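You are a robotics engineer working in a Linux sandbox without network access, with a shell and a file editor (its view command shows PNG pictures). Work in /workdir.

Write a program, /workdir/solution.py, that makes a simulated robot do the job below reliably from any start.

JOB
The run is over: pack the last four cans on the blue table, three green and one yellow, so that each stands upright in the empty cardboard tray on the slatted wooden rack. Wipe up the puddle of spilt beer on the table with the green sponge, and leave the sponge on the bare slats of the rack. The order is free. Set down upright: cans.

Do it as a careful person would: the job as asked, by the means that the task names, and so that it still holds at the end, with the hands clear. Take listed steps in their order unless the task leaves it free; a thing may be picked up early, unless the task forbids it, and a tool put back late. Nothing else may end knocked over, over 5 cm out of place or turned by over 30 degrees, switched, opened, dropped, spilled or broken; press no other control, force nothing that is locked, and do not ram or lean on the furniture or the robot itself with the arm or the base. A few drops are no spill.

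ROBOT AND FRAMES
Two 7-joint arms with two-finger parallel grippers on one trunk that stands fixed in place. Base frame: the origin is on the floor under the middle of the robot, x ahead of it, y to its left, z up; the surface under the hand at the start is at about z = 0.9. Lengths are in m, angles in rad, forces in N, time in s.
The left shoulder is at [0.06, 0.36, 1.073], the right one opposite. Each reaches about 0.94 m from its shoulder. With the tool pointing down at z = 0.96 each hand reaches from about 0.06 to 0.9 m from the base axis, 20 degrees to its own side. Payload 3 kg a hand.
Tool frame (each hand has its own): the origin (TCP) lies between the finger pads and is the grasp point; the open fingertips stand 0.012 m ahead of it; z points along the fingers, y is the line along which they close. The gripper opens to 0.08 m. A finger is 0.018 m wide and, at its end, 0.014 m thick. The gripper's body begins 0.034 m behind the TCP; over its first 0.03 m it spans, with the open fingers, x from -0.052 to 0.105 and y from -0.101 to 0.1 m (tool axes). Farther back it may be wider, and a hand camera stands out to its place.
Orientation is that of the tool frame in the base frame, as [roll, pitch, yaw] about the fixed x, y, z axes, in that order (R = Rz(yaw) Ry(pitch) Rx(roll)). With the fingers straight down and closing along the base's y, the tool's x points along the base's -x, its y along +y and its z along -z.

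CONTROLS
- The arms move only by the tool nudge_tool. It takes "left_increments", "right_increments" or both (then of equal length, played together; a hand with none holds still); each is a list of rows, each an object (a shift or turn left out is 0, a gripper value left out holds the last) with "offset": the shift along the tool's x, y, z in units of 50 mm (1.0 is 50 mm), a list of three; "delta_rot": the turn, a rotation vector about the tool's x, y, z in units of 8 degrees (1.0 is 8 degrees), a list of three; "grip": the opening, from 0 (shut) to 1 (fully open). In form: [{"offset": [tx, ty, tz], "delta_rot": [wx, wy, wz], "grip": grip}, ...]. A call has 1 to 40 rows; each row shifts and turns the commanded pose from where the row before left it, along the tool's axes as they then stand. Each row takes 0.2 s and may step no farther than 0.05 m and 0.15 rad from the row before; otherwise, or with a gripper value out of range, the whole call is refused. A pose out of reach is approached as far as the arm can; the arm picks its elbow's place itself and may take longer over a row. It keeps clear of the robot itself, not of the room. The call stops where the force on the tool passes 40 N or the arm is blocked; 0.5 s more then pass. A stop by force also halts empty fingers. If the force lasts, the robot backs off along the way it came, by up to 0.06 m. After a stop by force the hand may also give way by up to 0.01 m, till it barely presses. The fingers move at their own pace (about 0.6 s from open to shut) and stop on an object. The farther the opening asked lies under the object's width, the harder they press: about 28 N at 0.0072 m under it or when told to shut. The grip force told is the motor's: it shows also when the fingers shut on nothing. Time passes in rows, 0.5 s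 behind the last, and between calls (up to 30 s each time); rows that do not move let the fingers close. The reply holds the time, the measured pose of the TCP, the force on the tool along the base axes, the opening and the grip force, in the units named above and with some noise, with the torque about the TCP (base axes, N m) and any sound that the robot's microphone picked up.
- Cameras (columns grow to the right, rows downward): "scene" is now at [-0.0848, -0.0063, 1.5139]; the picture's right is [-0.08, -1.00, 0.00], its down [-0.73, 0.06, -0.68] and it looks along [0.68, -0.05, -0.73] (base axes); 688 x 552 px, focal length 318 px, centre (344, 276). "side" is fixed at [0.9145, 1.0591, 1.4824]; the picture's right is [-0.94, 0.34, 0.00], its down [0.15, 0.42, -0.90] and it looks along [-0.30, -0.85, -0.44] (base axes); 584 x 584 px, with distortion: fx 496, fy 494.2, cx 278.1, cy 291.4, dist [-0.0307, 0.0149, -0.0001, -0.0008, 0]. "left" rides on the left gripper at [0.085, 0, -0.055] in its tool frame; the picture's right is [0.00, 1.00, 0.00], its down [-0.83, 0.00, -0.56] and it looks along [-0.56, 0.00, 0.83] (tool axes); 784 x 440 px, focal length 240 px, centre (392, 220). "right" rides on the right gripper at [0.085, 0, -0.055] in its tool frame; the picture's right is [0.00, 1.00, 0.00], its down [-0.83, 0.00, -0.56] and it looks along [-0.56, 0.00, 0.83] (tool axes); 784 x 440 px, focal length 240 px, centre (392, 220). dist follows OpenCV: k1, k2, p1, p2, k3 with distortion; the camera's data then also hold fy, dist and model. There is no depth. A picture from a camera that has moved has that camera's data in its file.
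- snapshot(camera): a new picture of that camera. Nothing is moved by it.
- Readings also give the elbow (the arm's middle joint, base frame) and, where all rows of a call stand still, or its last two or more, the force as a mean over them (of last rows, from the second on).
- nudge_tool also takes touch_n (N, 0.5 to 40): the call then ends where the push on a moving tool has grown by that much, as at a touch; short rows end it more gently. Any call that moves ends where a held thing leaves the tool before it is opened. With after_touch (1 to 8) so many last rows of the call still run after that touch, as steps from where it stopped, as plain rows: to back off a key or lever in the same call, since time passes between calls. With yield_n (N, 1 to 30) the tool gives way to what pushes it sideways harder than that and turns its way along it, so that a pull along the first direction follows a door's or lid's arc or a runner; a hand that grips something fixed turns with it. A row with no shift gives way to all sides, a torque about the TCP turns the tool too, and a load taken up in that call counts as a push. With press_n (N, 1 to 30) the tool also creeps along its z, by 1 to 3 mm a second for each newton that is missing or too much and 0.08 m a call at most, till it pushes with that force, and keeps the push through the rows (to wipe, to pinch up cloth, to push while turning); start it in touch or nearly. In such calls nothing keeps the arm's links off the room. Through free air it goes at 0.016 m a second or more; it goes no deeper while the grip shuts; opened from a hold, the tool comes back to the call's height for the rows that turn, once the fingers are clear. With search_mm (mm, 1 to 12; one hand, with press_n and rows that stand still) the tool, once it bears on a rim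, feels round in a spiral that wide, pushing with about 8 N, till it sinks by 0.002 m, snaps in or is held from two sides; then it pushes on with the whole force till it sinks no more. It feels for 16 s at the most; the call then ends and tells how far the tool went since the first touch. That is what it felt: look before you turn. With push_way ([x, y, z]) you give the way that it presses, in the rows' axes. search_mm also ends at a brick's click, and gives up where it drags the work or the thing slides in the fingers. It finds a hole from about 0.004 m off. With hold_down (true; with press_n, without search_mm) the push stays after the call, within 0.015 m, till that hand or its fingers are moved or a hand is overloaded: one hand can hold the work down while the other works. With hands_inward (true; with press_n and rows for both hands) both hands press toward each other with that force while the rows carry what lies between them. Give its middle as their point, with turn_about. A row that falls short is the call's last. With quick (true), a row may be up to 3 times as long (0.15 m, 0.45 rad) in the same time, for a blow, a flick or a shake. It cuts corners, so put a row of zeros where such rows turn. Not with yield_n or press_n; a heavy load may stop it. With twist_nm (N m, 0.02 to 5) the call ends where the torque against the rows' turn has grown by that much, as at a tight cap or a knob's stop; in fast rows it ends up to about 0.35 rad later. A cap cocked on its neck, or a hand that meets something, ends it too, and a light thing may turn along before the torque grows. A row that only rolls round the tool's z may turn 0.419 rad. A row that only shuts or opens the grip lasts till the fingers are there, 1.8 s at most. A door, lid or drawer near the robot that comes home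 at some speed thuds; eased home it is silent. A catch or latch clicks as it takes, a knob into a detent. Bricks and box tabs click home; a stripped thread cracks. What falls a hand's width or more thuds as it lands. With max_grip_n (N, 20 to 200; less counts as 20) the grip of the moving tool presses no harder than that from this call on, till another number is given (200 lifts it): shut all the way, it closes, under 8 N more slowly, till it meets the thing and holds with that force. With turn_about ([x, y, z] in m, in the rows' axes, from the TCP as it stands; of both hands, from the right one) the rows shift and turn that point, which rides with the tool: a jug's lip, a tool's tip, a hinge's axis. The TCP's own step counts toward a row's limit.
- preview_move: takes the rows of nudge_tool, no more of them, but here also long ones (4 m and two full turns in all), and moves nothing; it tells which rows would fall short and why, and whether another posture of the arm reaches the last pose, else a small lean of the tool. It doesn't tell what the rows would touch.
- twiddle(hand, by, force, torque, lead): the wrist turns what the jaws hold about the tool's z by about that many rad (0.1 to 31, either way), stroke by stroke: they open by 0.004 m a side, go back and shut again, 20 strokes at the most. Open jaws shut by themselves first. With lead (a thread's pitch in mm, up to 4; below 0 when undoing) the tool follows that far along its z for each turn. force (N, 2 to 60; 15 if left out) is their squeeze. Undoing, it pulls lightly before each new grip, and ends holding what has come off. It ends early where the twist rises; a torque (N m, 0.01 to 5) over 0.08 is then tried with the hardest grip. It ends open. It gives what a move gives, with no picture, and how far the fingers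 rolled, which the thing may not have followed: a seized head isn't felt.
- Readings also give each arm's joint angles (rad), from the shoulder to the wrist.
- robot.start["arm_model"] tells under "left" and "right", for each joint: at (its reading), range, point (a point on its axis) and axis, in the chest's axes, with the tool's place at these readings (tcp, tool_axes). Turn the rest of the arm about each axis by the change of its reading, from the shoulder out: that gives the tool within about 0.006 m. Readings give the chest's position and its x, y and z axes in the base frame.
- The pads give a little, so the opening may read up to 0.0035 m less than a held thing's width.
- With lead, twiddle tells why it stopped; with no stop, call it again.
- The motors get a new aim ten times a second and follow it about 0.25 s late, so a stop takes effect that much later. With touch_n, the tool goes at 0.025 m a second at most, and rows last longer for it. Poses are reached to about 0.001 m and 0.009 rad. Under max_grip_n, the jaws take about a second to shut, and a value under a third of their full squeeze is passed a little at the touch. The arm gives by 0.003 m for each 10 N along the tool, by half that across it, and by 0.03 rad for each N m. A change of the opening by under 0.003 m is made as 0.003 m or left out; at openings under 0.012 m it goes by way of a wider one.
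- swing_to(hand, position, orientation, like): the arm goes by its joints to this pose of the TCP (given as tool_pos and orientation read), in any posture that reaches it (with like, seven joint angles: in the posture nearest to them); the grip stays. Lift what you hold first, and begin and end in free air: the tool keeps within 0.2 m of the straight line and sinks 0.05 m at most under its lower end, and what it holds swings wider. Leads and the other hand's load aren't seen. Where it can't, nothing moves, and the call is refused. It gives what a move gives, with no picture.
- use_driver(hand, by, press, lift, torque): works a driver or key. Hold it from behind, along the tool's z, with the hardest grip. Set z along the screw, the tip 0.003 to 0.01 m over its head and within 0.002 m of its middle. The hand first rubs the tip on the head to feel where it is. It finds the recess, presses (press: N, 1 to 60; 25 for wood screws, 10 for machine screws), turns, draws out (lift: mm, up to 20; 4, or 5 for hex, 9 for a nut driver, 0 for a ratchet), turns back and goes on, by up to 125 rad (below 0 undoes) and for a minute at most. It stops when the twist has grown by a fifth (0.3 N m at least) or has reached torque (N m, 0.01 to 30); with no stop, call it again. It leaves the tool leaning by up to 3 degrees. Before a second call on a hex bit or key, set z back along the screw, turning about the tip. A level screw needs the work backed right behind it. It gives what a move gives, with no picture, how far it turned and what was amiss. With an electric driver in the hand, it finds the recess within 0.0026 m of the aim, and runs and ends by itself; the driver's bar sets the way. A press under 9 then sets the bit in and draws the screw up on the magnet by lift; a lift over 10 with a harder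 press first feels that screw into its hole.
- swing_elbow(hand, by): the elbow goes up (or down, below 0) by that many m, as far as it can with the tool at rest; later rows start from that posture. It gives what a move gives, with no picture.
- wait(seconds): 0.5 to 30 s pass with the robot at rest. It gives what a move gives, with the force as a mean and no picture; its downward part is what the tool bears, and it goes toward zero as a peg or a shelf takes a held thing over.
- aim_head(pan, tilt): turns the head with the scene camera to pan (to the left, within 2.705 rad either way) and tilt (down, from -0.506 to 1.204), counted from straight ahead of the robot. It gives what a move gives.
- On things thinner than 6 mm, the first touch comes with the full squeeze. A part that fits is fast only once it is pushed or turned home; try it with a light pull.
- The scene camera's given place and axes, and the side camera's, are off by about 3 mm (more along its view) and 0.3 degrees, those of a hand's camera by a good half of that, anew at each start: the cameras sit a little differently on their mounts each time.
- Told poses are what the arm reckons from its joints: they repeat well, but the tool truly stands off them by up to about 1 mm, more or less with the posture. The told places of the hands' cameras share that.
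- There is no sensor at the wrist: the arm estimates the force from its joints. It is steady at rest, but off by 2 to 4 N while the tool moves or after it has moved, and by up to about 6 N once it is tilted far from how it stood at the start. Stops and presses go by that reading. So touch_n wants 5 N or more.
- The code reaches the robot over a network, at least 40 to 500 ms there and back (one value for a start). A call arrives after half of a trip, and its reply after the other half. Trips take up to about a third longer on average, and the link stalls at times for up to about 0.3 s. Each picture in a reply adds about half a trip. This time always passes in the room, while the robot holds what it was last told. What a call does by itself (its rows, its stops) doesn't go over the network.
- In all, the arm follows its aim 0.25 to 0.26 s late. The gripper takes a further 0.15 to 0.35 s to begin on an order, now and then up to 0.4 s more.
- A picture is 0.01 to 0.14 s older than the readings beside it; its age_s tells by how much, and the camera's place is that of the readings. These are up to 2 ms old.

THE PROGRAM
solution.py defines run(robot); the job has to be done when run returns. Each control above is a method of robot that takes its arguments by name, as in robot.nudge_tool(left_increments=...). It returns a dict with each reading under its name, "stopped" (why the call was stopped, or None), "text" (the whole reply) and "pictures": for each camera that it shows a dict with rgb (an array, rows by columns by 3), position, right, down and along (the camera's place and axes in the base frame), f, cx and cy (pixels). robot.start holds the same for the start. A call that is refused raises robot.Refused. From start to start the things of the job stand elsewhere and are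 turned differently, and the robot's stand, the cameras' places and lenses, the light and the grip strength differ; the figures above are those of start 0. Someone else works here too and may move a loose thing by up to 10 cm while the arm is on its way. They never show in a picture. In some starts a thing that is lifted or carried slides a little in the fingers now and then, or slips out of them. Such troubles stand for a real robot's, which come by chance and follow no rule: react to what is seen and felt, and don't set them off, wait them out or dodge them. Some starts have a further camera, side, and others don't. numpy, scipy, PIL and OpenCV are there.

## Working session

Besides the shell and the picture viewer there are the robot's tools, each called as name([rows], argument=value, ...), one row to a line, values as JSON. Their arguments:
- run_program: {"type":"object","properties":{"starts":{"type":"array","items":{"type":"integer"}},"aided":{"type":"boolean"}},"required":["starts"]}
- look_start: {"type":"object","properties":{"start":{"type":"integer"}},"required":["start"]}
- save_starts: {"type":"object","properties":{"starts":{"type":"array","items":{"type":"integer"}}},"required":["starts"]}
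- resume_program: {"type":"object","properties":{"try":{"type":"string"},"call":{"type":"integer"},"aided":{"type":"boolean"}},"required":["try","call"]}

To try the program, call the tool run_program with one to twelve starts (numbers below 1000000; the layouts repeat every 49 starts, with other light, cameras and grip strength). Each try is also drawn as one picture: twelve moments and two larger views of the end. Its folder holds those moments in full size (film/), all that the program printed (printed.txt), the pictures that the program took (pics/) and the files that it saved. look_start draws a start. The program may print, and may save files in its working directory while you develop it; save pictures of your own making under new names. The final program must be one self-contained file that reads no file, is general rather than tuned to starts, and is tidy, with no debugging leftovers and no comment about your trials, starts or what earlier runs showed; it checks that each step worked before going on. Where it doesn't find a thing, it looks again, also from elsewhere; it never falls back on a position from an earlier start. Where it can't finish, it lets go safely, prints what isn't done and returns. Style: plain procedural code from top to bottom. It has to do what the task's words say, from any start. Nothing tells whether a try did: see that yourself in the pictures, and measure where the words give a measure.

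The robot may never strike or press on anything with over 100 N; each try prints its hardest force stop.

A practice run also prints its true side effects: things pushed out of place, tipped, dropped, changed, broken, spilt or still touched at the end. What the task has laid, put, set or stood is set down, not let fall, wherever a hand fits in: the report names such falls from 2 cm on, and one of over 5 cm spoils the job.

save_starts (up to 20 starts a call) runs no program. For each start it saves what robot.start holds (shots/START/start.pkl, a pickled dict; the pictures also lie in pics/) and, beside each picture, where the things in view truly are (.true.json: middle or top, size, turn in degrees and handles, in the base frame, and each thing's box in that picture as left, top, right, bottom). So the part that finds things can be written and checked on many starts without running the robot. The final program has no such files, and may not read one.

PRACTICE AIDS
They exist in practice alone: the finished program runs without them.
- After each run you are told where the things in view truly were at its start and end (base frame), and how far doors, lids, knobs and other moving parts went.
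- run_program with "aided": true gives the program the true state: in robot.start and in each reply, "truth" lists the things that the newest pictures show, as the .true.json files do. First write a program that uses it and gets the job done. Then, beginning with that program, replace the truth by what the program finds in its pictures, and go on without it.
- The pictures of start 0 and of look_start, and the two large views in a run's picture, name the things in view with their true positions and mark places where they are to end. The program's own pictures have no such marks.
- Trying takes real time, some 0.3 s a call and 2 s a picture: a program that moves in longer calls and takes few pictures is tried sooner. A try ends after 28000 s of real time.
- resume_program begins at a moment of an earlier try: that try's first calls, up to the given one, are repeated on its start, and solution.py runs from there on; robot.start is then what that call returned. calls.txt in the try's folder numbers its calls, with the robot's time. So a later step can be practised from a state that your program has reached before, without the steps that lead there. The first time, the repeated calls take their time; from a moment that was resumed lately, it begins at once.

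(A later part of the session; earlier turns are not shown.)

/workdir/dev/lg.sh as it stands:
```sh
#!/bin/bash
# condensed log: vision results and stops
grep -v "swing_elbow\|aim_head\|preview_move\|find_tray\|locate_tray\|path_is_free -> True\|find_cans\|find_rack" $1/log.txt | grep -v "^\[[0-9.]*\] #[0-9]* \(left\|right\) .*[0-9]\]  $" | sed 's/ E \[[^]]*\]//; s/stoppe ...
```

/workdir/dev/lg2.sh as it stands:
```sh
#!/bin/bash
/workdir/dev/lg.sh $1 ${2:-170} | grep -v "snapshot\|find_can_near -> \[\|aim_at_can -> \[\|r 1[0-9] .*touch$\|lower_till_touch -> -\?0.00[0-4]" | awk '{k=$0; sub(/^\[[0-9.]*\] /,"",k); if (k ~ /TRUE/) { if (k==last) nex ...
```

View /workdir/runs/020_start120/film.png

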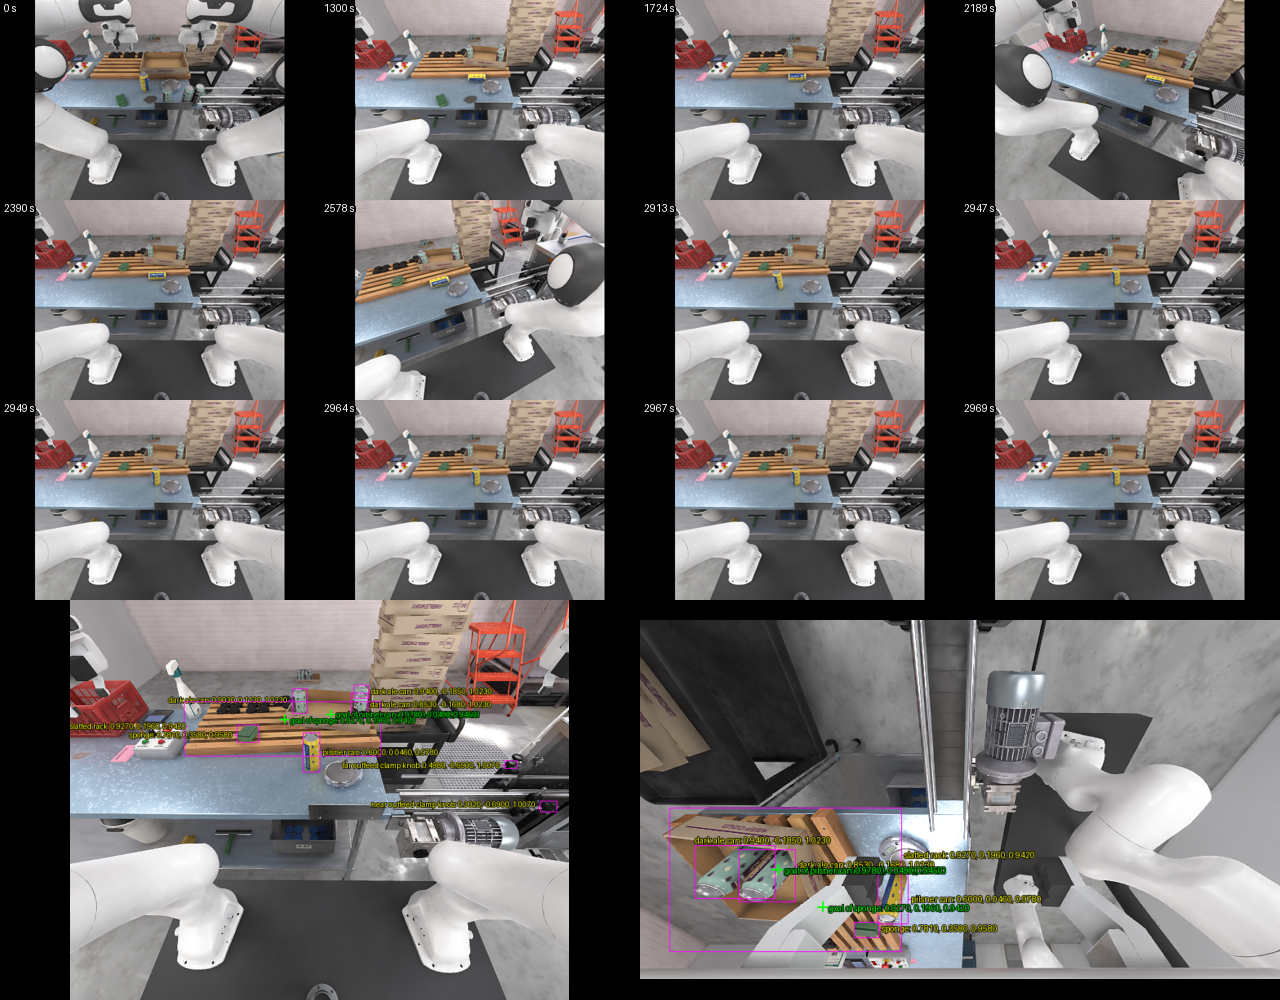

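```bash
cd /workdir; dev/lg2.sh runs/020_start118 | head -90; echo ......; dev/lg2.sh runs/020_start119 | head -70
```

```text
[21.2] plan_packing -> ((right, [0.3908, -0.2837, 1.057], (-0.0780, -0.1430), 0.0000), (right, [0.405, -0.3562, 1.057], (-0.0780, 0.0430), 0.2200), (right, [0.3981, -0.20
[55.2] carry_can -> True
[59.2] plan_packing -> ((right, [0.4046, -0.3557, 1.057], (-0.0780, 0.0430), 0.2200), (right, [0.3971, -0.2102, 1.057], (-0.0780, -0.0430), 0.0000), (left, [0.4935, 0.092
[78.2] LET GO at [0.7323, -0.0825, 1.1774]
[82.3] carry_can -> False
[87.9]    TRUE G [0.781, -0.081, 0.978] tilt 90 dir 3.16
[87.9] find_fallen -> [0.9, -0.0845, -0.05, 0.9]
[87.9] plan_packing -> ((right, [0.4935, 0.092, 1.057], (-0.0780, 0.0430), 0.2200), (right, [0.3981, -0.2099, 1.057], (-0.0780, -0.0430), 0.0000))
[103.3] LET GO at [0.6195, -0.085, 1.1762]
[108.4] carry_can -> False
[113.2]    TRUE G [0.782, -0.081, 0.978] tilt 90 dir 3.14
[113.2]    TRUE Y [0.175, 0.115, 0.105] tilt 146 dir -0.03
[113.2]    TRUE G [0.782, -0.081, 0.978] tilt 90 dir 3.14
[113.2]    TRUE Y [0.176, 0.116, 0.105] tilt 146 dir -0.03
[113.2] find_fallen -> [0.9, -0.0828, -0.05, 0.9]
[113.2]    TRUE G [0.782, -0.081, 0.978] tilt 90 dir 3.14
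[113.2]    TRUE Y [0.176, 0.117, 0.105] tilt 147 dir -0.03
[113.2]    TRUE G [0.782, -0.081, 0.978] tilt 90 dir 3.14
[113.2]    TRUE Y [0.176, 0.117, 0.105] tilt 147 dir -0.03
[113.2]    TRUE G [0.782, -0.081, 0.978] tilt 90 dir 3.14
[113.2]    TRUE Y [0.176, 0.118, 0.106] tilt 148 dir -0.03
[119.0]    TRUE G [0.782, -0.081, 0.978] tilt 90 dir 3.14
[119.0]    TRUE Y [0.177, 0.121, 0.107] tilt 150 dir -0.03
[126.7]    TRUE G [0.782, -0.081, 0.978] tilt 90 dir 3.14
[126.7]    TRUE Y [0.178, 0.125, 0.108] tilt 154 dir -0.03
[135.7]    TRUE G [0.782, -0.081, 0.978] tilt 90 dir 3.14
[135.7]    TRUE Y [0.18, 0.133, 0.109] tilt 160 dir -0.03
[143.9]    TRUE G [0.782, -0.081, 0.978] tilt 90 dir 3.14
[143.9]    TRUE Y [0.189, 0.139, 0.106] tilt 175 dir -0.09
[148.7] plan_packing -> ((right, [0.3981, -0.2122, 1.057], (-0.0780, -0.0430), 0.2200))
[152.3]    TRUE G [0.782, -0.081, 0.978] tilt 90 dir 3.14
[152.3]    TRUE Y [0.19, 0.14, 0.106] tilt 175 dir -0.02
[153.9]    TRUE G [0.782, -0.081, 0.978] tilt 90 dir 3.14
[153.9]    TRUE Y [0.19, 0.14, 0.106] tilt 175 dir -0.02
[176.8] carry_can -> True
[181.0]    TRUE G [0.782, -0.081, 0.978] tilt 90 dir 3.14
[181.0]    TRUE Y [0.191, 0.138, 0.106] tilt 175 dir -0.02
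[181.0]    TRUE G [0.782, -0.081, 0.978] tilt 90 dir 3.14
[181.0]    TRUE Y [0.191, 0.138, 0.106] tilt 175 dir -0.03
[181.0] find_fallen -> [0.9, -0.0822, -0.05, 0.9]
[181.0]    TRUE G [0.782, -0.081, 0.978] tilt 90 dir 3.14
[181.0]    TRUE Y [0.191, 0.138, 0.106] tilt 175 dir -0.02
[181.0]    TRUE G [0.782, -0.081, 0.978] tilt 90 dir 3.14
[181.0]    TRUE Y [0.191, 0.138, 0.106] tilt 175 dir -0.02
[181.0]    TRUE G [0.782, -0.081, 0.978] tilt 90 dir 3.14
[181.0]    TRUE Y [0.191, 0.138, 0.106] tilt 175 dir -0.02
[186.7]    TRUE G [0.782, -0.081, 0.978] tilt 90 dir 3.14
[186.7]    TRUE Y [0.191, 0.138, 0.106] tilt 175 dir -0.03
[194.3]    TRUE G [0.782, -0.081, 0.978] tilt 90 dir 3.14
[194.3]    TRUE Y [0.192, 0.138, 0.106] tilt 175 dir -0.03
[203.3]    TRUE G [0.782, -0.081, 0.978] tilt 90 dir 3.14
[203.3]    TRUE Y [0.192, 0.137, 0.106] tilt 175 dir -0.03
[211.9]    TRUE G [0.782, -0.081, 0.978] tilt 90 dir 3.14
[211.9]    TRUE Y [0.192, 0.137, 0.106] tilt 175 dir -0.03
[216.8] plan_packing -> ()
[216.8]    TRUE G [0.782, -0.081, 0.978] tilt 90 dir 3.14
[216.8]    TRUE Y [0.192, 0.137, 0.106] tilt 175 dir -0.03
[216.8] find_clear_place -> None
[216.8]    TRUE G [0.782, -0.081, 0.978] tilt 90 dir 3.14
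[216.8]    TRUE Y [0.192, 0.136, 0.106] tilt 175 dir -0.03
[216.8] find_clear_place -> None
[216.8]    TRUE G [0.782, -0.081, 0.978] tilt 90 dir 3.14
[216.8]    TRUE Y [0.192, 0.137, 0.106] tilt 175 dir -0.03
[216.8] find_clear_place -> None
[216.8]    TRUE G [0.782, -0.081, 0.978] tilt 90 dir 3.14
[216.8]    TRUE Y [0.192, 0.137, 0.105] tilt 175 dir -0.03
[221.9] find_clear_place -> None
[221.9]    TRUE G [0.782, -0.081, 0.978] tilt 90 dir 3.14
[221.9]    TRUE Y [0.192, 0.137, 0.106] tilt 175 dir -0.03
[225.5] find_clear_place -> None
[229.6]    TRUE G [0.782, -0.081, 0.978] tilt 90 dir 3.14
[229.6]    TRUE Y [0.193, 0.137, 0.106] tilt 175 dir -0.03
[235.3] find_clear_place -> None
[238.7]    TRUE G [0.782, -0.081, 0.978] tilt 90 dir 3.14
[238.7]    TRUE Y [0.194, 0.135, 0.106] tilt 175 dir -0.02
[243.6] find_clear_place -> None
[247.0]    TRUE G [0.782, -0.081, 0.978] tilt 90 dir 3.14
[247.0]    TRUE Y [0.194, 0.135, 0.106] tilt 175 dir -0.02
[251.8] find_clear_place -> None
[251.8] stand_up -> None
[251.8]    TRUE G [0.782, -0.081, 0.978] tilt 90 dir 3.14
[251.8]    TRUE Y [0.194, 0.135, 0.106] tilt 175 dir -0.02
[251.8]    TRUE G [0.782, -0.081, 0.978] tilt 90 dir 3.14
[251.8]    TRUE Y [0.194, 0.135, 0.106] tilt 175 dir -0.02
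[251.8] find_fallen -> [0.8982, -0.0823, -0.05, 0.9]
[251.8]    TRUE G [0.782, -0.081, 0.978] tilt 90 dir 3.14
[251.8]    TRUE Y [0.194, 0.135, 0.106] tilt 175 dir -0.03
[251.8]    TRUE G [0.782, -0.081, 0.978] tilt 90 dir 3.14
[251.8]    TRUE Y [0.194, 0.134, 0.106] tilt 175 dir -0.02
[251.8]    TRUE G [0.782, -0.081, 0.978] tilt 90 dir 3.14
......
[19.6] plan_packing -> ((right, [0.4108, -0.0941, 1.057], (-0.0780, 0.0430), 0.4400), (right, [0.3907, -0.2384, 1.057], (-0.0780, -0.1430), 0.2200), (left, [0.4747, 0.250
[52.8] carry_can -> True
[57.1] plan_packing -> ((right, [0.3898, -0.2388, 1.057], (-0.0780, -0.1430), 0.2200), (right, [0.4048, -0.3108, 1.057], (-0.0780, -0.0430), 0.0000), (left, [0.4747, 0.25
[86.3] carry_can -> True
[90.5] plan_packing -> ((right, [0.4048, -0.3108, 1.057], (-0.0780, -0.0430), 0.0000), (left, [0.4747, 0.2505, 1.057], (-0.0780, 0.1430), 0.2200))
[106.0] LET GO at [0.7344, -0.1174, 1.1729]
[108.5] carry_can -> False
[113.5]    TRUE G [0.82, -0.123, 0.978] tilt 90 dir 3.05
[113.5] find_fallen -> None
[113.5] find_fallen -> None
[113.5] find_fallen -> None
[119.5] find_fallen -> [0.9473, -0.1528, -0.2, 0.9]
[119.5] plan_packing -> ((left, [0.4747, 0.2505, 1.057], (-0.0780, 0.1430), 0.2200))
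[135.6] LET GO at [0.7317, 0.0677, 1.176]
[138.4] carry_can -> False
[143.3] find_fallen -> None
[143.3] find_fallen -> None
[143.3] find_fallen -> None
[149.2] find_fallen -> None
[152.8] find_fallen -> None
[162.7] find_fallen -> None
[171.2] find_fallen -> [0.6481, 0.844, 0.35, 0.9]
[171.2] plan_packing -> ()
[171.2] find_clear_place -> (left, left, [0.4801, 0.183, 1.0047, 0.9], [0.6035, 0.8341])
[175.7] find_fallen -> None
[175.7] shift_fallen -> False
[182.0] stand_up -> None
[182.0] find_fallen -> None
[182.0] find_fallen -> None
[182.0] find_fallen -> [0.5221, 0.0768, -0.175, 0.9]
[182.0] plan_packing -> ()
[182.0] find_clear_place -> (left, left, [0.4801, 0.183, 1.0047, 0.9], [0.5235, 0.1241])
[189.3] find_fallen -> None
[189.3] shift_fallen -> False
[195.6] stand_up -> None
[195.6] find_fallen -> None
[195.6] find_fallen -> None
[195.6] find_fallen -> None
[201.8] find_fallen -> None
[205.5] find_fallen -> None
[215.5] find_fallen -> None
[223.9] find_fallen -> None
[232.9] find_fallen -> None
[232.9] find_puddle -> (<1004 pts [0.42  0.033]>, <1386 pts [0.422 0.038]>)
[232.9] find_sponge -> [0.4384, 0.4626, 0.8409, 0.9]
[245.7] pick_sponge -> [0.4375, 0.4642, 0.852, 0.9]
[274.1] find_sponge -> [0.7625, 0.331, 0.0, 0.942]
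[274.1] beer_is_gone -> True
[274.1] find_fallen -> None
[274.1] find_fallen -> None
[274.1] find_fallen -> None
[280.6] find_fallen -> None
[284.4] find_fallen -> None
[294.4] find_fallen -> None
[302.8] find_fallen -> [0.6483, 0.8372, 0.525, 0.9]
[302.8] plan_packing -> ()
[302.8] find_clear_place -> (left, left, [0.4554, 0.0675, 0.7626, 0.9], [0.6035, 0.8347])
[306.9] find_fallen -> None
[306.9] shift_fallen -> False
[313.1] stand_up -> None
[313.1] find_fallen -> None
[313.1] find_fallen -> None
[313.1] find_fallen -> None
[319.3] find_fallen -> [0.9488, -0.154, -0.2, 0.9]
[319.3] plan_packing -> ()
[319.3] find_clear_place -> None
[319.3] find_clear_place -> None
[319.3] find_clear_place -> None
[324.3] find_clear_place -> None
[327.7] find_clear_place -> None
```

```bash
cd /workdir; dev/lg2.sh runs/020_start117 | head -70; echo ......; dev/lg2.sh runs/020_start121 | head -70
```

```text
[22.7] plan_packing -> ((left, [0.4021, 0.1815, 1.057], (-0.0780, 0.1430), 0.2200), (right, [0.4066, -0.1433, 1.057], (0.0150, -0.1430), 0.4400), (right, [0.3991, -0.2343
[56.4] carry_can -> True
[60.8] plan_packing -> ((right, [0.4072, -0.1431, 1.057], (0.0150, -0.1430), 0.4400), (right, [0.3999, -0.234, 1.057], (-0.0780, -0.0430), 0.2200), (right, [0.4154, -0.30
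[79.2] LET GO at [0.8317, -0.2165, 1.1803]
[82.8] carry_can -> False
[87.7] plan_packing -> ((right, [0.3997, -0.2336, 1.057], (-0.0780, -0.0430), 0.2200), (right, [0.4145, -0.3061, 1.057], (-0.0780, -0.1430), 0.0000))
[100.5] LET GO at [0.5996, -0.1332, 1.0948]
[104.5] carry_can -> False
[110.9]    TRUE G [0.551, -0.063, 0.966] tilt 90 dir 0.44
[110.9] find_fallen -> [0.6318, -0.0624, 0.4, 0.9]
[110.9] plan_packing -> ((right, [0.4151, -0.3057, 1.057], (-0.0780, -0.1430), 0.2200))
[140.4] carry_can -> True
[144.4] find_fallen -> [0.6318, -0.0624, 0.4, 0.9]
[144.4] plan_packing -> ()
[144.4] find_clear_place -> (left, left, [0.4661, 0.4272, 1.5733, 0.9], [0.6261, -0.0778])
[150.2] find_fallen -> [0.5266, -0.0744, 0.475, 0.9]
[150.2] plan_shift -> ([0.5266, -0.0744, 0.937, 0.475, 0.0], [0.4661, 0.4272, 0.937, 1.5733, 0.0])
[168.9] #85 left 8 {'touch_n': 8} [0.5171, -0.0571, 1.0099] F [-0.7, -0.2, 1.6] w 0.08 0.2 STOP r 8 (left hand): touch
[171.2] lower_till_touch -> 0.0329
[173.6] roll_fallen -> None
[178.7]    TRUE G [0.564, -0.091, 0.966] tilt 90 dir 0.44
[178.7] find_fallen -> [0.5736, -0.0938, 0.5, 0.9]
[178.7] plan_shift -> ([0.5736, -0.0938, 0.937, 3.6416, 0.0], [0.4661, 0.4272, 0.937, 4.7149, 0.0])
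[204.3] #95 left 9 {'touch_n': 8} [0.5645, -0.0769, 1.0124] F [-1.5, -1.6, 1.2] w 0.0799 0.1 STOP r 8 (left hand): touch
[206.7] lower_till_touch -> 0.0354
[206.7] roll_fallen -> None
[211.8]    TRUE G [0.564, -0.092, 0.966] tilt 90 dir 0.44
[211.8] find_fallen -> [0.5647, -0.0987, 0.475, 0.9]
[211.8] plan_shift -> ([0.5647, -0.0987, 0.937, 3.6166, 0.0], [0.4661, 0.4272, 0.937, 4.7149, 0.0])
[241.2] lower_till_touch -> -0.0065
[242.6] shift_fallen -> True
[250.2]    TRUE G [0.467, 0.432, 0.933] tilt 90 dir 1.57
[250.2] find_fallen -> [0.4666, 0.4352, 1.55, 0.9]
[252.5] end_detail -> 0.0078
[260.5] end_detail -> 0.0006
[262.7] points_with_foot -> False
[269.1] find_fallen -> [0.4665, 0.4332, 1.55, 0.9]
[269.1] plan_shift -> ([0.4665, 0.4332, 0.937, 4.6916, 0.0], [0.4661, 0.4272, 0.937, 1.5733, 0.0])
[294.0] #125 left 9 {'touch_n': 5} [0.4663, 0.4271, 0.9369] F [-0.5, -1.3, -2.9] w 0.065 21.5 STOP r 8 (left hand): touch
[297.7] shift_fallen -> True
[301.0]    TRUE G [0.467, 0.428, 0.933] tilt 90 dir 4.71
[301.0] find_fallen -> [0.4646, 0.4252, -1.575, 0.9]
[315.1] #135 left 5 {'touch_n': 5} [0.4652, 0.5408, 1.032] F [-1.6, 3.4, -4.3] w 0.065 22.0 STOP r 4 (left hand): touch
[317.9] tip_up -> None
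[323.9] stand_up -> None
[323.9] plan_packing -> ((left, [0.4778, 0.549, 1.057], (-0.0780, -0.0430), 0.6600))
[354.7] carry_can -> True
[359.7] find_puddle -> (<991 pts [0.429 0.04 ]>, <1367 pts [0.432 0.045]>)
[359.7] find_sponge -> [0.5436, 0.2818, 0.9505, 0.9]
[375.2] pick_sponge -> [0.5358, 0.2764, 0.9273, 0.9]
[404.2] find_sponge -> [0.7781, 0.4122, 0.0, 0.942]
[404.2] beer_is_gone -> True
......
[19.9] plan_packing -> ((left, [0.3981, 0.1876, 1.057], (-0.0780, 0.1430), 0.2200), (right, [0.3996, -0.0404, 1.057], (-0.0780, 0.0430), 0.4400), (right, [0.3906, -0.1829
[53.3] carry_can -> True
[57.6] plan_packing -> ((right, [0.4003, -0.0412, 1.057], (-0.0780, 0.0430), 0.4400), (right, [0.3906, -0.183, 1.057], (-0.0780, -0.0430), 0.2200), (right, [0.4056, -0.25
[71.6] LET GO at [0.5074, -0.007, 1.0985]
[74.7] carry_can -> False
[80.7]    TRUE G [0.447, 0.066, 0.933] tilt 90 dir 4.49
[80.7] find_fallen -> [0.4469, 0.0715, 1.3, 0.9]
[80.7] plan_packing -> ((right, [0.3906, -0.183, 1.057], (0.0150, -0.1430), 0.4400), (right, [0.4056, -0.2535, 1.057], (-0.0780, -0.1430), 0.2200))
[111.4] carry_can -> True
[115.7] find_fallen -> [0.4488, 0.071, 1.3, 0.9]
[115.7] plan_packing -> ((right, [0.4056, -0.2535, 1.057], (-0.0780, -0.1430), 0.2200))
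[127.8] LET GO at [0.5985, -0.1683, 1.0948]
[131.7] carry_can -> False
[136.7] find_fallen -> [0.4488, 0.071, 1.3, 0.9]
[136.7] plan_packing -> ((right, [0.5226, -0.2055, 1.057], (-0.0780, -0.1430), 0.2200))
[165.0] carry_can -> True
[168.8] find_fallen -> [0.4488, 0.071, 1.3, 0.9]
[168.8] plan_packing -> ()
[168.8] find_clear_place -> (left, left, [0.4765, 0.2341, 1.1126, 0.9], [0.4976, 0.0665])
[174.8] find_fallen -> [0.446, 0.0635, 1.325, 0.9]
[174.8] plan_shift -> ([0.446, 0.0635, 0.937, 1.325, 0.0], [0.4765, 0.2341, 0.937, 1.1126, 0.0])
[198.7] shift_fallen -> True
[202.0]    TRUE G [0.482, 0.234, 0.933] tilt 90 dir 4.26
[202.0] find_fallen -> [0.481, 0.2341, 1.1, 0.9]
[204.4] end_detail -> 0.0058
[212.6] end_detail -> 0.0004
[214.8] points_with_foot -> False
[221.1] find_fallen -> [0.4807, 0.2333, 1.1, 0.9]
[221.1] plan_shift -> ([0.4807, 0.2333, 0.937, 4.2416, 0.0], [0.4765, 0.2341, 0.937, 1.1126, 0.0])
[245.8] #124 left 10 {'touch_n': 5} [0.4765, 0.2342, 0.9365] F [0.4, 1.3, -2.7] w 0.0656 35.7 STOP r 9 (left hand): touch
[249.8] shift_fallen -> True
[253.1]    TRUE G [0.48, 0.233, 0.933] tilt 90 dir 1.13
[253.1] find_fallen -> [0.4801, 0.2278, 1.1, 0.9]
[267.4] #134 left 5 {'touch_n': 5} [0.532, 0.3296, 1.0362] F [-0.2, 2.5, 1.8] w 0.0652 34.6 STOP r 2 (left hand): touch
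[269.8] tip_up -> None
[275.1] stand_up -> None
[275.1] plan_packing -> ((left, [0.5301, 0.321, 1.057], (-0.0780, -0.0430), 0.4400))
[304.6] carry_can -> True
[310.8] find_puddle -> (<1059 pts [0.424 0.081]>, <1342 pts [0.427 0.087]>)
[310.8] find_sponge -> [0.5489, 0.4438, 1.0427, 0.9]
[325.7] pick_sponge -> [0.5501, 0.4498, 1.0371, 0.9]
[354.9] find_sponge -> [0.7526, 0.3555, 0.0, 0.942]
[354.9] beer_is_gone -> True
```

View /workdir/runs/020_start119/film.png

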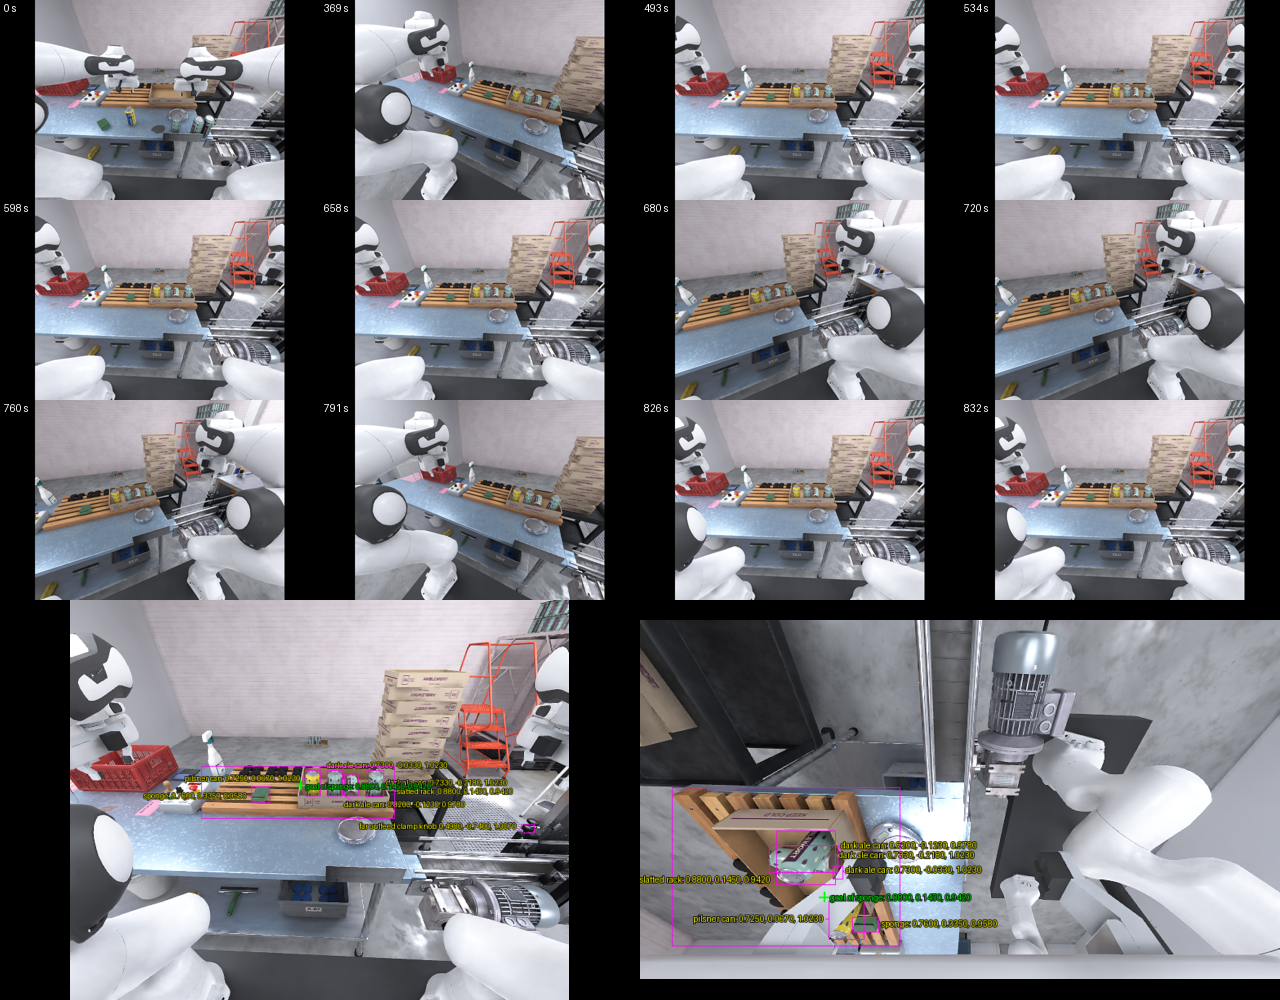

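```bash
cd /workdir; ls runs | sed 's/_start.*//' | uniq -c | tr '\n' ' '; echo; for d in runs/*/; do if [ -f $d/log.txt ]; then grep -H "left the tool" $d/log.txt | sed 's/ E \[[^]]*\]//; s/stopped in row/r/; s/runs\///; s/\/log.txt//' | cut -c1-170; fi; done | head -80
```

```text
      1 004       1 005       1 006       3 007       8 008       3 009       2 010       1 011       4 012       1 013       4 014       4 015      10 016       5 017       6 018       3 019       6 020 
008_start15/:[51.3] lift False right [0.4358, -0.2283, 1.1352] F [0.5, -0.5, 0.2] T [0.24, -0.01, -0.24] w 0.0154 0.2 q [0.443, -0.527, -0.01, 2.442, -0.239, 1.203, -1.64
009_start51/:[106.7] #60 left 13  [0.5319, 0.0431, 1.2091] F [-0.7, -1.3, -0.3] w 0.0157 0.1 STOP r 6 (left hand): the held thing left the tool; the commanded pose is now
009_start85/:[117.2] #58 left 7  [0.3475, 0.4813, 1.2015] F [0.7, 2.2, 0.2] w 0.0556 0.0 STOP r 7 (left hand): the held thing left the tool; the commanded pose is now the
014_start101/:[18.2] #9 left 32  [0.4318, 0.249, 1.2021] F [0.2, -1.0, -0.2] w 0.0143 0.0 STOP r 25 (left hand): the held thing left the tool; the commanded pose is now t
014_start101/:[64.1] #32 right 13  [0.3539, -0.2771, 1.1128] F [-0.8, 0.8, 1.3] w 0.0 4.9 STOP r 4 (right hand): the held thing left the tool; the commanded pose is now t
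014_start101/:[251.1] #126 left 25  [0.4665, 0.4177, 1.0118] F [2.8, -0.4, 1.0] w 0.0552 0.2 STOP r 12 (left hand): the held thing left the tool; the commanded pose is no
014_start101/:[282.7] #140 left 29  [0.5026, 0.5533, 1.0014] F [1.8, 0.9, -1.3] w 0.028 0.1 STOP r 25 (left hand): the held thing left the tool; the commanded pose is now
015_start101/:[123.0] #71 left 11  [0.4219, 0.049, 1.0773] F [-0.4, 2.2, -1.9] w 0.0 16.5 STOP r 5 (left hand): the held thing left the tool; the commanded pose is now th
015_start15/:[39.6] #24 left 15  [0.6014, 0.2174, 1.0771] F [-0.8, -0.6, 0.8] w 0.0175 0.1 STOP r 12 (left hand): the held thing left the tool; the commanded pose is now 
015_start15/:[103.0] #64 left 11  [0.6024, 0.2209, 1.0774] F [0.3, -1.2, -0.2] w 0.0 27.2 STOP r 11 (left hand): the held thing left the tool; the commanded pose is now t
015_start15/:[148.7] #93 left 11  [0.6018, 0.2041, 1.0767] F [-0.9, -1.2, 0.2] w 0.0549 0.1 STOP r 11 (left hand): the held thing left the tool; the commanded pose is now
015_start85/:[18.9] #11 left 11  [0.3529, 0.4428, 1.0776] F [1.3, 1.5, 0.5] w 0.0544 0.1 STOP r 5 (left hand): the held thing left the tool; the commanded pose is now the
015_start85/:[32.2] #21 left 11  [0.3543, 0.469, 1.0767] F [0.4, 2.1, -0.1] w 0.0101 0.1 STOP r 11 (left hand): the held thing left the tool; the commanded pose is now th
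015_start85/:[50.6] #33 left 11  [0.3549, 0.489, 1.0772] F [0.3, 0.7, 0.0] w 0.0283 0.0 STOP r 10 (left hand): the held thing left the tool; the commanded pose is now the
016_start107/:[153.6] #73 left 17  [0.5992, 0.1273, 1.0987] F [-0.2, 0.2, 1.6] w 0.0155 0.0 STOP r 8 (left hand): the held thing left the tool; the commanded pose is now 
016_start111/:[68.7] #37 right 14  [0.4098, -0.2277, 1.0942] F [2.7, -0.3, 1.2] w 0.0057 0.2 STOP r 4 (right hand): the held thing left the tool; the commanded pose is no
017_start101/:[138.8] #68 right 16  [0.4411, 0.0605, 1.0915] F [-1.3, 1.7, -0.3] w 0.0 17.3 STOP r 5 (right hand): the held thing left the tool; the commanded pose is now
017_start118/:[259.8] #129 left 20  [0.4773, 0.4323, 1.0907] F [-0.6, -0.6, 1.7] w 0.0 9.9 STOP r 7 (left hand): the held thing left the tool; the commanded pose is now t
017_start118/:[519.0] #264 left 9  [0.4958, 0.0177, 1.0902] F [-0.2, -0.5, 2.0] w 0.0 30.2 STOP r 8 (left hand): the held thing left the tool; the commanded pose is now t
017_start118/:[575.3] #300 right 9  [0.4652, 0.0362, 1.0905] F [1.3, -1.6, -2.2] w 0.0 31.0 STOP r 6 (right hand): the held thing left the tool; the commanded pose is now
017_start118/:[1116.5] #615 left 9  [0.4884, 0.0256, 1.0909] F [-0.5, 0.1, 0.2] w 0.0 0.0 STOP r 5 (left hand): the held thing left the tool; the commanded pose is now th
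017_start118/:[1203.1] #671 left 9  [0.422, 0.0911, 1.0913] F [0.5, -0.8, 1.1] w 0.0554 0.0 STOP r 9 (left hand): the held thing left the tool; the commanded pose is now 
018_start120/:[38.3] #19 left 10  [0.6176, 0.1184, 1.094] F [-0.9, -0.6, -0.5] w 0.0559 0.1 STOP r 7 (left hand): the held thing left the tool; the commanded pose is now 
018_start120/:[120.1] #64 left 16  [0.4066, -0.0206, 1.1264] F [-0.5, -1.2, -0.3] w 0.0011 0.1 STOP r 6 (left hand): the held thing left the tool; the commanded pose is n
019_start105/:[85.1] #49 left 23  [0.4629, 0.2878, 1.0028] F [-0.3, 1.8, 1.2] w 0.0152 0.1 STOP r 5 (left hand): the held thing left the tool; the commanded pose is now t
019_start105/:[108.5] #62 left 24  [0.4665, 0.3046, 1.0017] F [1.6, 0.3, 0.6] w 0.0086 0.1 STOP r 4 (left hand): the held thing left the tool; the commanded pose is now t
019_start105/:[364.1] #197 left 28  [0.4438, 0.2287, 1.0022] F [1.0, -0.5, 0.1] w 0.0152 0.0 STOP r 5 (left hand): the held thing left the tool; the commanded pose is now
020_start120/:[40.5] #19 left 9  [0.6198, 0.1184, 1.1305] F [0.2, 0.6, 1.0] w 0.0559 0.1 STOP r 8 (left hand): the held thing left the tool; the commanded pose is now the
020_start120/:[1009.0] #427 left 1  [0.6426, 0.0356, 0.9775] F [-4.8, -0.5, 22.0] w 0.0 27.7 STOP r 1 (left hand): the held thing left the tool; the commanded pose is now
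020_start120/:[1101.9] #462 left 1  [0.6436, 0.0357, 0.9742] F [-10.9, 0.3, 28.7] w 0.0304 13.2 STOP r 1 (left hand): the held thing left the tool; the commanded pose is 
020_start120/:[1894.5] #770 left 1  [0.6606, 0.0367, 0.9775] F [-5.0, -1.0, 18.8] w 0.0 27.8 STOP r 1 (left hand): the held thing left the tool; the commanded pose is now
020_start120/:[2755.6] #1109 left 1  [0.6877, 0.0349, 0.9775] F [-1.2, -2.3, 15.8] w 0.0154 0.1 STOP r 1 (left hand): the held thing left the tool; the commanded pose is 
```

```bash
cd /workdir; grep "locate_tray" runs/020_start120/log.txt | head -14; python - <<'E'
import json
last=None
for l in open('/workdir/runs/020_start120/truth.jsonl'):
    d=json.loads(l)
    t=[(q['name'],q.get('top') or q.get('centre'),q.get('yaw'),q.get('size')) for q in d['truth'] if q['name'] in('empty tray','slatted rack')and 'top' in q]
    if t!=last and len(t)==2 and d['time']<700: print(d['time'],t); last=t
E
sed -n '/^\[34[0-9]\./,/^\[38[0-9]\./p' runs/020_start120/log.txt | sed 's/ E \[[^]]*\]//' | cut -c1-200 | head -40; python - <<'E'
import json
d=json.loads(open('/workdir/runs/020_start120/truth.jsonl').readline())
for q in d['truth']: print({k:v for k,v in q.items() if k in('name','centre','top','size','yaw')})
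E
```

```text
[21.9] locate_tray -> [0.8103, -0.0227, 0.01]
[50.9] locate_tray -> [0.8103, -0.0227, 0.01]
[94.3] locate_tray -> [0.8103, -0.0227, 0.01]
[117.5] locate_tray -> [0.8103, -0.0227, 0.01]
[144.3] locate_tray -> [0.8103, -0.0227, 0.01]
[180.7] locate_tray -> [0.8103, -0.0227, 0.01]
[216.7] locate_tray -> [0.8103, -0.0227, 0.01]
[271.3] locate_tray -> [0.8103, -0.0227, 0.01]
[343.0] locate_tray -> [0.8669, -0.0274, -0.08]
[431.6] locate_tray -> [0.9175, -0.0448, -0.23]
[525.6] locate_tray -> [0.9175, -0.0448, -0.23]
[622.6] locate_tray -> [0.9175, -0.0448, -0.23]
[725.8] locate_tray -> [0.9175, -0.0448, -0.23]
[827.9] locate_tray -> [0.9175, -0.0448, -0.23]
9.4 [('empty tray', [0.812, -0.021, 0.945], -89.0, [0.398, 0.268]), ('slatted rack', [0.88, 0.195, 0.942], -90.0, [0.88, 0.42])]
50.9 [('empty tray', [0.83, -0.026, 0.945], -89.0, [0.398, 0.268]), ('slatted rack', [0.88, 0.195, 0.942], -90.0, [0.88, 0.42])]
310.3 [('empty tray', [0.838, -0.028, 0.945], -90.0, [0.398, 0.268]), ('slatted rack', [0.88, 0.195, 0.942], -90.0, [0.88, 0.42])]
329.4 [('empty tray', [0.865, -0.035, 0.945], -94.0, [0.398, 0.268]), ('slatted rack', [0.881, 0.195, 0.942], -90.0, [0.88, 0.42])]
380.0 [('empty tray', [0.877, -0.039, 0.945], -96.0, [0.398, 0.268]), ('slatted rack', [0.881, 0.195, 0.942], -90.0, [0.88, 0.42])]
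397.9 [('empty tray', [0.916, -0.052, 0.945], -103.0, [0.398, 0.268]), ('slatted rack', [0.881, 0.195, 0.942], -90.0, [0.88, 0.42])]
418.7 [('empty tray', [0.917, -0.052, 0.945], -103.0, [0.398, 0.268]), ('slatted rack', [0.882, 0.195, 0.942], -90.0, [0.88, 0.42])]
501.9 [('empty tray', [0.918, -0.052, 0.945], -103.0, [0.398, 0.268]), ('slatted rack', [0.882, 0.195, 0.942], -90.0, [0.88, 0.42])]
525.6 [('empty tray', [0.918, -0.052, 0.945], -103.0, [0.398, 0.268]), ('slatted rack', [0.883, 0.195, 0.942], -90.0, [0.88, 0.42])]
566.8 [('empty tray', [0.921, -0.052, 0.945], -103.0, [0.398, 0.268]), ('slatted rack', [0.883, 0.195, 0.942], -90.0, [0.88, 0.42])]
622.6 [('empty tray', [0.924, -0.052, 0.945], -103.0, [0.398, 0.268]), ('slatted rack', [0.886, 0.195, 0.942], -90.0, [0.88, 0.42])]
670.4 [('empty tray', [0.925, -0.053, 0.945], -103.0, [0.398, 0.268]), ('slatted rack', [0.886, 0.195, 0.942], -90.0, [0.88, 0.42])]
[341.9] #164 swing_elbow ([-0.0429, 0.3399, 1.3818], [-0.0478, -0.3561, 1.3811], None)
[343.0] find_tray -> [0.8669, -0.0274, -0.08]
[343.0] locate_tray -> [0.8669, -0.0274, -0.08]
[343.0] #165 snapshot scene
[343.0]    TRUE pilsner can [0.63, 0.041, 0.935] tilt 88 dir 1.55
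[343.0] find_cans -> ([0.7533, -0.1736, 1.102], [0.8452, -0.179, 1.102], [0.7655, 0.11, 1.102])
[343.0] find_fallen -> [0.6194, 0.0332, -1.45, 0.9]
[343.0] plan_packing -> ()
[343.0] #166 snapshot scene
[343.0]    TRUE pilsner can [0.63, 0.041, 0.935] tilt 88 dir 1.55
[343.0] find_clear_place -> (left, left, [0.4845, 0.4616, 1.6409, 0.9], [0.6427, 0.0466])
[343.0] #167 left 13  [0.6201, 0.0339, 1.1505] F [-1.3, -1.2, 0.8] w 0.08 0.2  
[349.1] #168 snapshot left
[349.1]    TRUE pilsner can [0.63, 0.041, 0.935] tilt 88 dir 1.55
[349.1] find_fallen -> [0.6289, 0.042, -1.575, 0.9]
[349.1] plan_shift -> ([0.6289, 0.042, 0.937, 1.5666, 0.0], [0.4845, 0.4616, 0.937, 4.7825, 0.0])
[349.1] #169 left 1  [0.6286, 0.0424, 1.151] F [0.6, -0.6, 1.7] w 0.08 0.0  
[350.8] #170 left 8 {'touch_n': 8} [0.6289, 0.042, 1.0067] F [-0.4, 0.0, 0.5] w 0.08 0.2  
[357.4] #171 left 14 {'touch_n': 8} [0.629, 0.0416, 0.954] F [0.6, -1.0, 1.5] w 0.08 0.0 STOP stopped in row 13 (left hand): the force on the tool changed by as much as was asked; the commanded pose n
[360.8] #172 left 7  [0.6293, 0.0404, 1.1499] F [-0.3, -0.5, 0.1] w 0.08 0.1  
[363.8] #173 left 15  [0.6097, 0.0427, 1.0358] F [-0.3, 0.6, 0.5] w 0.08 0.0  
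[367.7] #174 left 8 {'touch_n': 8} [0.608, 0.0415, 0.997] F [0.1, -0.1, 0.2] w 0.08 0.1  
[370.2] #175 left 12 {'touch_n': 5} [0.6092, 0.041, 0.9803] F [-0.9, -0.6, 2.2] w 0.08 0.0 STOP stopped in row 10 (left hand): the force on the tool changed by as much as was asked; the commanded pose
[373.0] lower_till_touch -> 0.0033
[373.0] #176 left 8 {'press_n': 5} [0.631, 0.0399, 0.9824] F [-2.9, -0.4, 2.0] w 0.08 0.0 STOP stopped in row 5 (left hand): the force on the tool passed its limit at 40 N (the readings are from after
[374.8] roll_fallen -> None
[374.8] #177 left 6  [0.6326, 0.0399, 1.1491] F [-0.1, -0.3, -0.5] w 0.08 0.0  
[376.8] #178 left 12  [0.6295, 0.0413, 1.1508] F [-0.2, -0.9, 0.6] w 0.08 0.0  
[380.0] #179 snapshot left
{'name': 'dark ale can', 'centre': [0.379, -0.037, 0.978], 'size': [0.066, 0.066, 0.157], 'yaw': -148.0}
{'name': 'empty tray', 'top': [0.812, -0.021, 0.945], 'size': [0.398, 0.268], 'yaw': -89.0}
{'name': 'dark ale can', 'centre': [0.386, -0.179, 0.978], 'size': [0.066, 0.066, 0.157], 'yaw': 5.0}
{'name': 'dark ale can', 'centre': [0.398, -0.25, 0.978], 'size': [0.066, 0.066, 0.157], 'yaw': 38.0}
{'name': 'pilsner can', 'centre': [0.528, 0.132, 0.978], 'size': [0.066, 0.066, 0.157], 'yaw': 143.0}
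{'name': 'sponge', 'centre': [0.397, 0.299, 0.916]}
{'name': 'slatted rack', 'top': [0.88, 0.195, 0.942], 'size': [0.88, 0.42], 'yaw': -90.0}
{'name': 'near outfeed clamp knob', 'centre': [0.302, -0.69, 1.007]}
{'name': 'far outfeed clamp knob', 'centre': [0.498, -0.69, 1.007]}
{'name': 'can tab', 'centre': [0.39, -0.256, 1.054]}
{'name': 'air regulator knob', 'centre': [0.439, -0.894, 1.236]}
{'name': 'can tab', 'centre': [0.378, -0.171, 1.054]}
```

```bash
cd /workdir; sed -n '/^\[501\./,/^\[518\./p' runs/020_start120/log.txt | sed 's/ E \[[^]]*\]//' | cut -c1-260 | head -20; sed -n '/^\[150\./,/^\[242\./p' runs/020_start117/log.txt | sed 's/ E \[[^]]*\]//; s/stopped in row/r/; s/the force on the tool changed.*/touch/' | grep "#" | grep -v snapshot| cut -c1-160 | head -50; ls runs/020_start120/pics | head -50 | tr '\n' ' '
```

```text
[501.9] #225 snapshot left
[501.9]    TRUE pilsner can [0.63, 0.045, 0.933] tilt 90 dir -1.57
[501.9] find_fallen -> [0.6316, 0.0436, -1.55, 0.9]
[501.9] plan_shift -> ([0.6316, 0.0436, 0.937, 1.5916, 0.0], [0.4747, 0.4617, 0.937, 1.6476, 0.0])
[501.9] #226 left 1  [0.6317, 0.0435, 1.1501] F [-0.2, -0.8, 1.1] w 0.08 0.1  
[503.5] #227 left 8 {'touch_n': 8} [0.6316, 0.044, 1.0066] F [0.0, -0.3, 1.6] w 0.08 0.2  
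[510.1] #228 left 14 {'touch_n': 8} [0.6322, 0.0435, 0.9541] F [-0.4, -0.1, 0.9] w 0.08 0.1 STOP stopped in row 13 (left hand): the force on the tool changed by as much as was asked; the commanded pose now lies on the row's line, as far along as the tool got 
[513.5] #229 left 1  [0.6311, 0.0405, 0.9776] F [-1.0, -2.2, 5.3] w 0.0 27.3 STOP stopped in row 1 (left hand): the force on the tool passed its limit at 40 N (the readings are from after the stop); the commanded pose is now the measured one 
[516.0] #230 left 1  [0.6311, 0.0408, 0.9776] F [-0.5, -1.1, -0.1] w 0.08 0.0  
[518.1] shift_fallen -> False
[150.2] #80 left 3  [0.5273, -0.0748, 1.1496] F [-0.9, 0.0, 0.1] w 0.0799 0.0  
[152.8] #81 left 8 {'touch_n': 8} [0.5258, -0.0748, 1.0074] F [-0.2, -0.4, -0.5] w 0.0799 0.0  
[160.0] #82 left 15 {'touch_n': 8} [0.5269, -0.0745, 0.9638] F [-0.6, -0.4, 1.1] w 0.0799 0.0 STOP r 11 (left hand): touch
[163.0] #83 left 7  [0.5262, -0.0732, 1.1504] F [-0.9, -0.7, 0.0] w 0.0799 0.0  
[165.2] #84 left 15  [0.5174, -0.0573, 1.0365] F [-0.1, -1.4, 0.4] w 0.0799 0.0  
[168.9] #85 left 8 {'touch_n': 8} [0.5171, -0.0571, 1.0099] F [-0.7, -0.2, 1.6] w 0.08 0.2 STOP r 8 (left hand): touch
[171.2] #86 left 8 {'press_n': 5} [0.5444, -0.1104, 1.0095] F [-2.0, -2.8, 4.0] w 0.0796 0.0  
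[173.6] #87 left 5  [0.5458, -0.1096, 1.1473] F [0.0, -1.8, 0.5] w 0.0799 0.2  
[175.5] #88 left 12  [0.5271, -0.0739, 1.1503] F [-1.1, -2.0, 1.2] w 0.0799 0.0  
[178.7] #90 left 23  [0.5739, -0.094, 1.1506] F [-0.4, 0.2, 0.9] w 0.0799 0.2  
[184.6] #91 left 8 {'touch_n': 8} [0.5736, -0.094, 1.0065] F [0.7, -0.4, 0.9] w 0.0799 0.0  
[191.1] #92 left 14 {'touch_n': 8} [0.5742, -0.0942, 0.9639] F [-0.5, -0.1, 0.7] w 0.08 0.5 STOP r 11 (left hand): touch
[194.0] #93 left 7  [0.5739, -0.0935, 1.1492] F [-0.8, -0.9, 0.4] w 0.0799 0.1  
[196.2] #94 left 37  [0.5639, -0.0758, 1.0379] F [0.4, -0.4, 0.6] w 0.0799 0.1  
[204.3] #95 left 9 {'touch_n': 8} [0.5645, -0.0769, 1.0124] F [-1.5, -1.6, 1.2] w 0.0799 0.1 STOP r 8 (left hand): touch
[206.7] #96 left 5  [0.5643, -0.0767, 1.1499] F [0.8, -1.7, 0.7] w 0.0799 0.0  
[208.6] #97 left 12  [0.5742, -0.0934, 1.1504] F [0.2, -0.2, 0.2] w 0.0799 0.1  
[211.8] #99 left 23  [0.5646, -0.099, 1.1492] F [-1.0, -0.6, 0.7] w 0.0799 0.2  
[217.6] #100 left 8 {'touch_n': 8} [0.5646, -0.0987, 1.0071] F [-0.7, -1.0, 1.1] w 0.0799 0.0  
[224.1] #101 left 15 {'touch_n': 8} [0.5647, -0.0989, 0.964] F [-0.9, 0.4, 1.1] w 0.08 0.0 STOP r 12 (left hand): touch
[227.2] #102 left 1  [0.5645, -0.0987, 0.9641] F [-0.6, 0.2, 0.6] w 0.0652 22.3  
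[229.1] #103 left 27  [0.4658, 0.4274, 0.9917] F [-2.0, -0.2, -5.0] w 0.0652 21.9  
[235.2] #104 left 7 {'touch_n': 8} [0.4649, 0.4276, 0.9566] F [-0.2, -0.3, -4.7] w 0.0652 21.9  
[237.4] #105 left 12 {'touch_n': 5} [0.4668, 0.4279, 0.9305] F [-1.8, 0.0, -2.1] w 0.0652 21.8 STOP r 12 (left hand): touch
[241.2] #106 left 1  [0.467, 0.4279, 0.9307] F [-1.4, 0.0, 0.6] w 0.08 0.2  
000_left.json 000_left.png 000_right.json 000_right.png 000_scene.json 000_scene.png 000_side.json 000_side.png 006_scene.json 006_scene.png 009_right.json 009_right.png 013_scene.json 013_scene.png 016_left.json 016_left.png 018_left.json 018_left.png 031_scene.json 031_scene.png 032_scene.json 032_scene.png 035_right.json 035_right.png 037_right.json 037_right.png 054_scene.json 054_scene.png 055_scene.json 055_scene.png 058_right.json 058_right.png 060_right.json 060_right.png 072_scene.json 072_scene.png 073_scene.json 073_scene.png 076_left.json 076_left.png 078_left.json 078_left.png 090_scene.json 090_scene.png 091_scene.json 091_scene.png 092_left.json 092_left.png 094_right.json 094_right.png 
```

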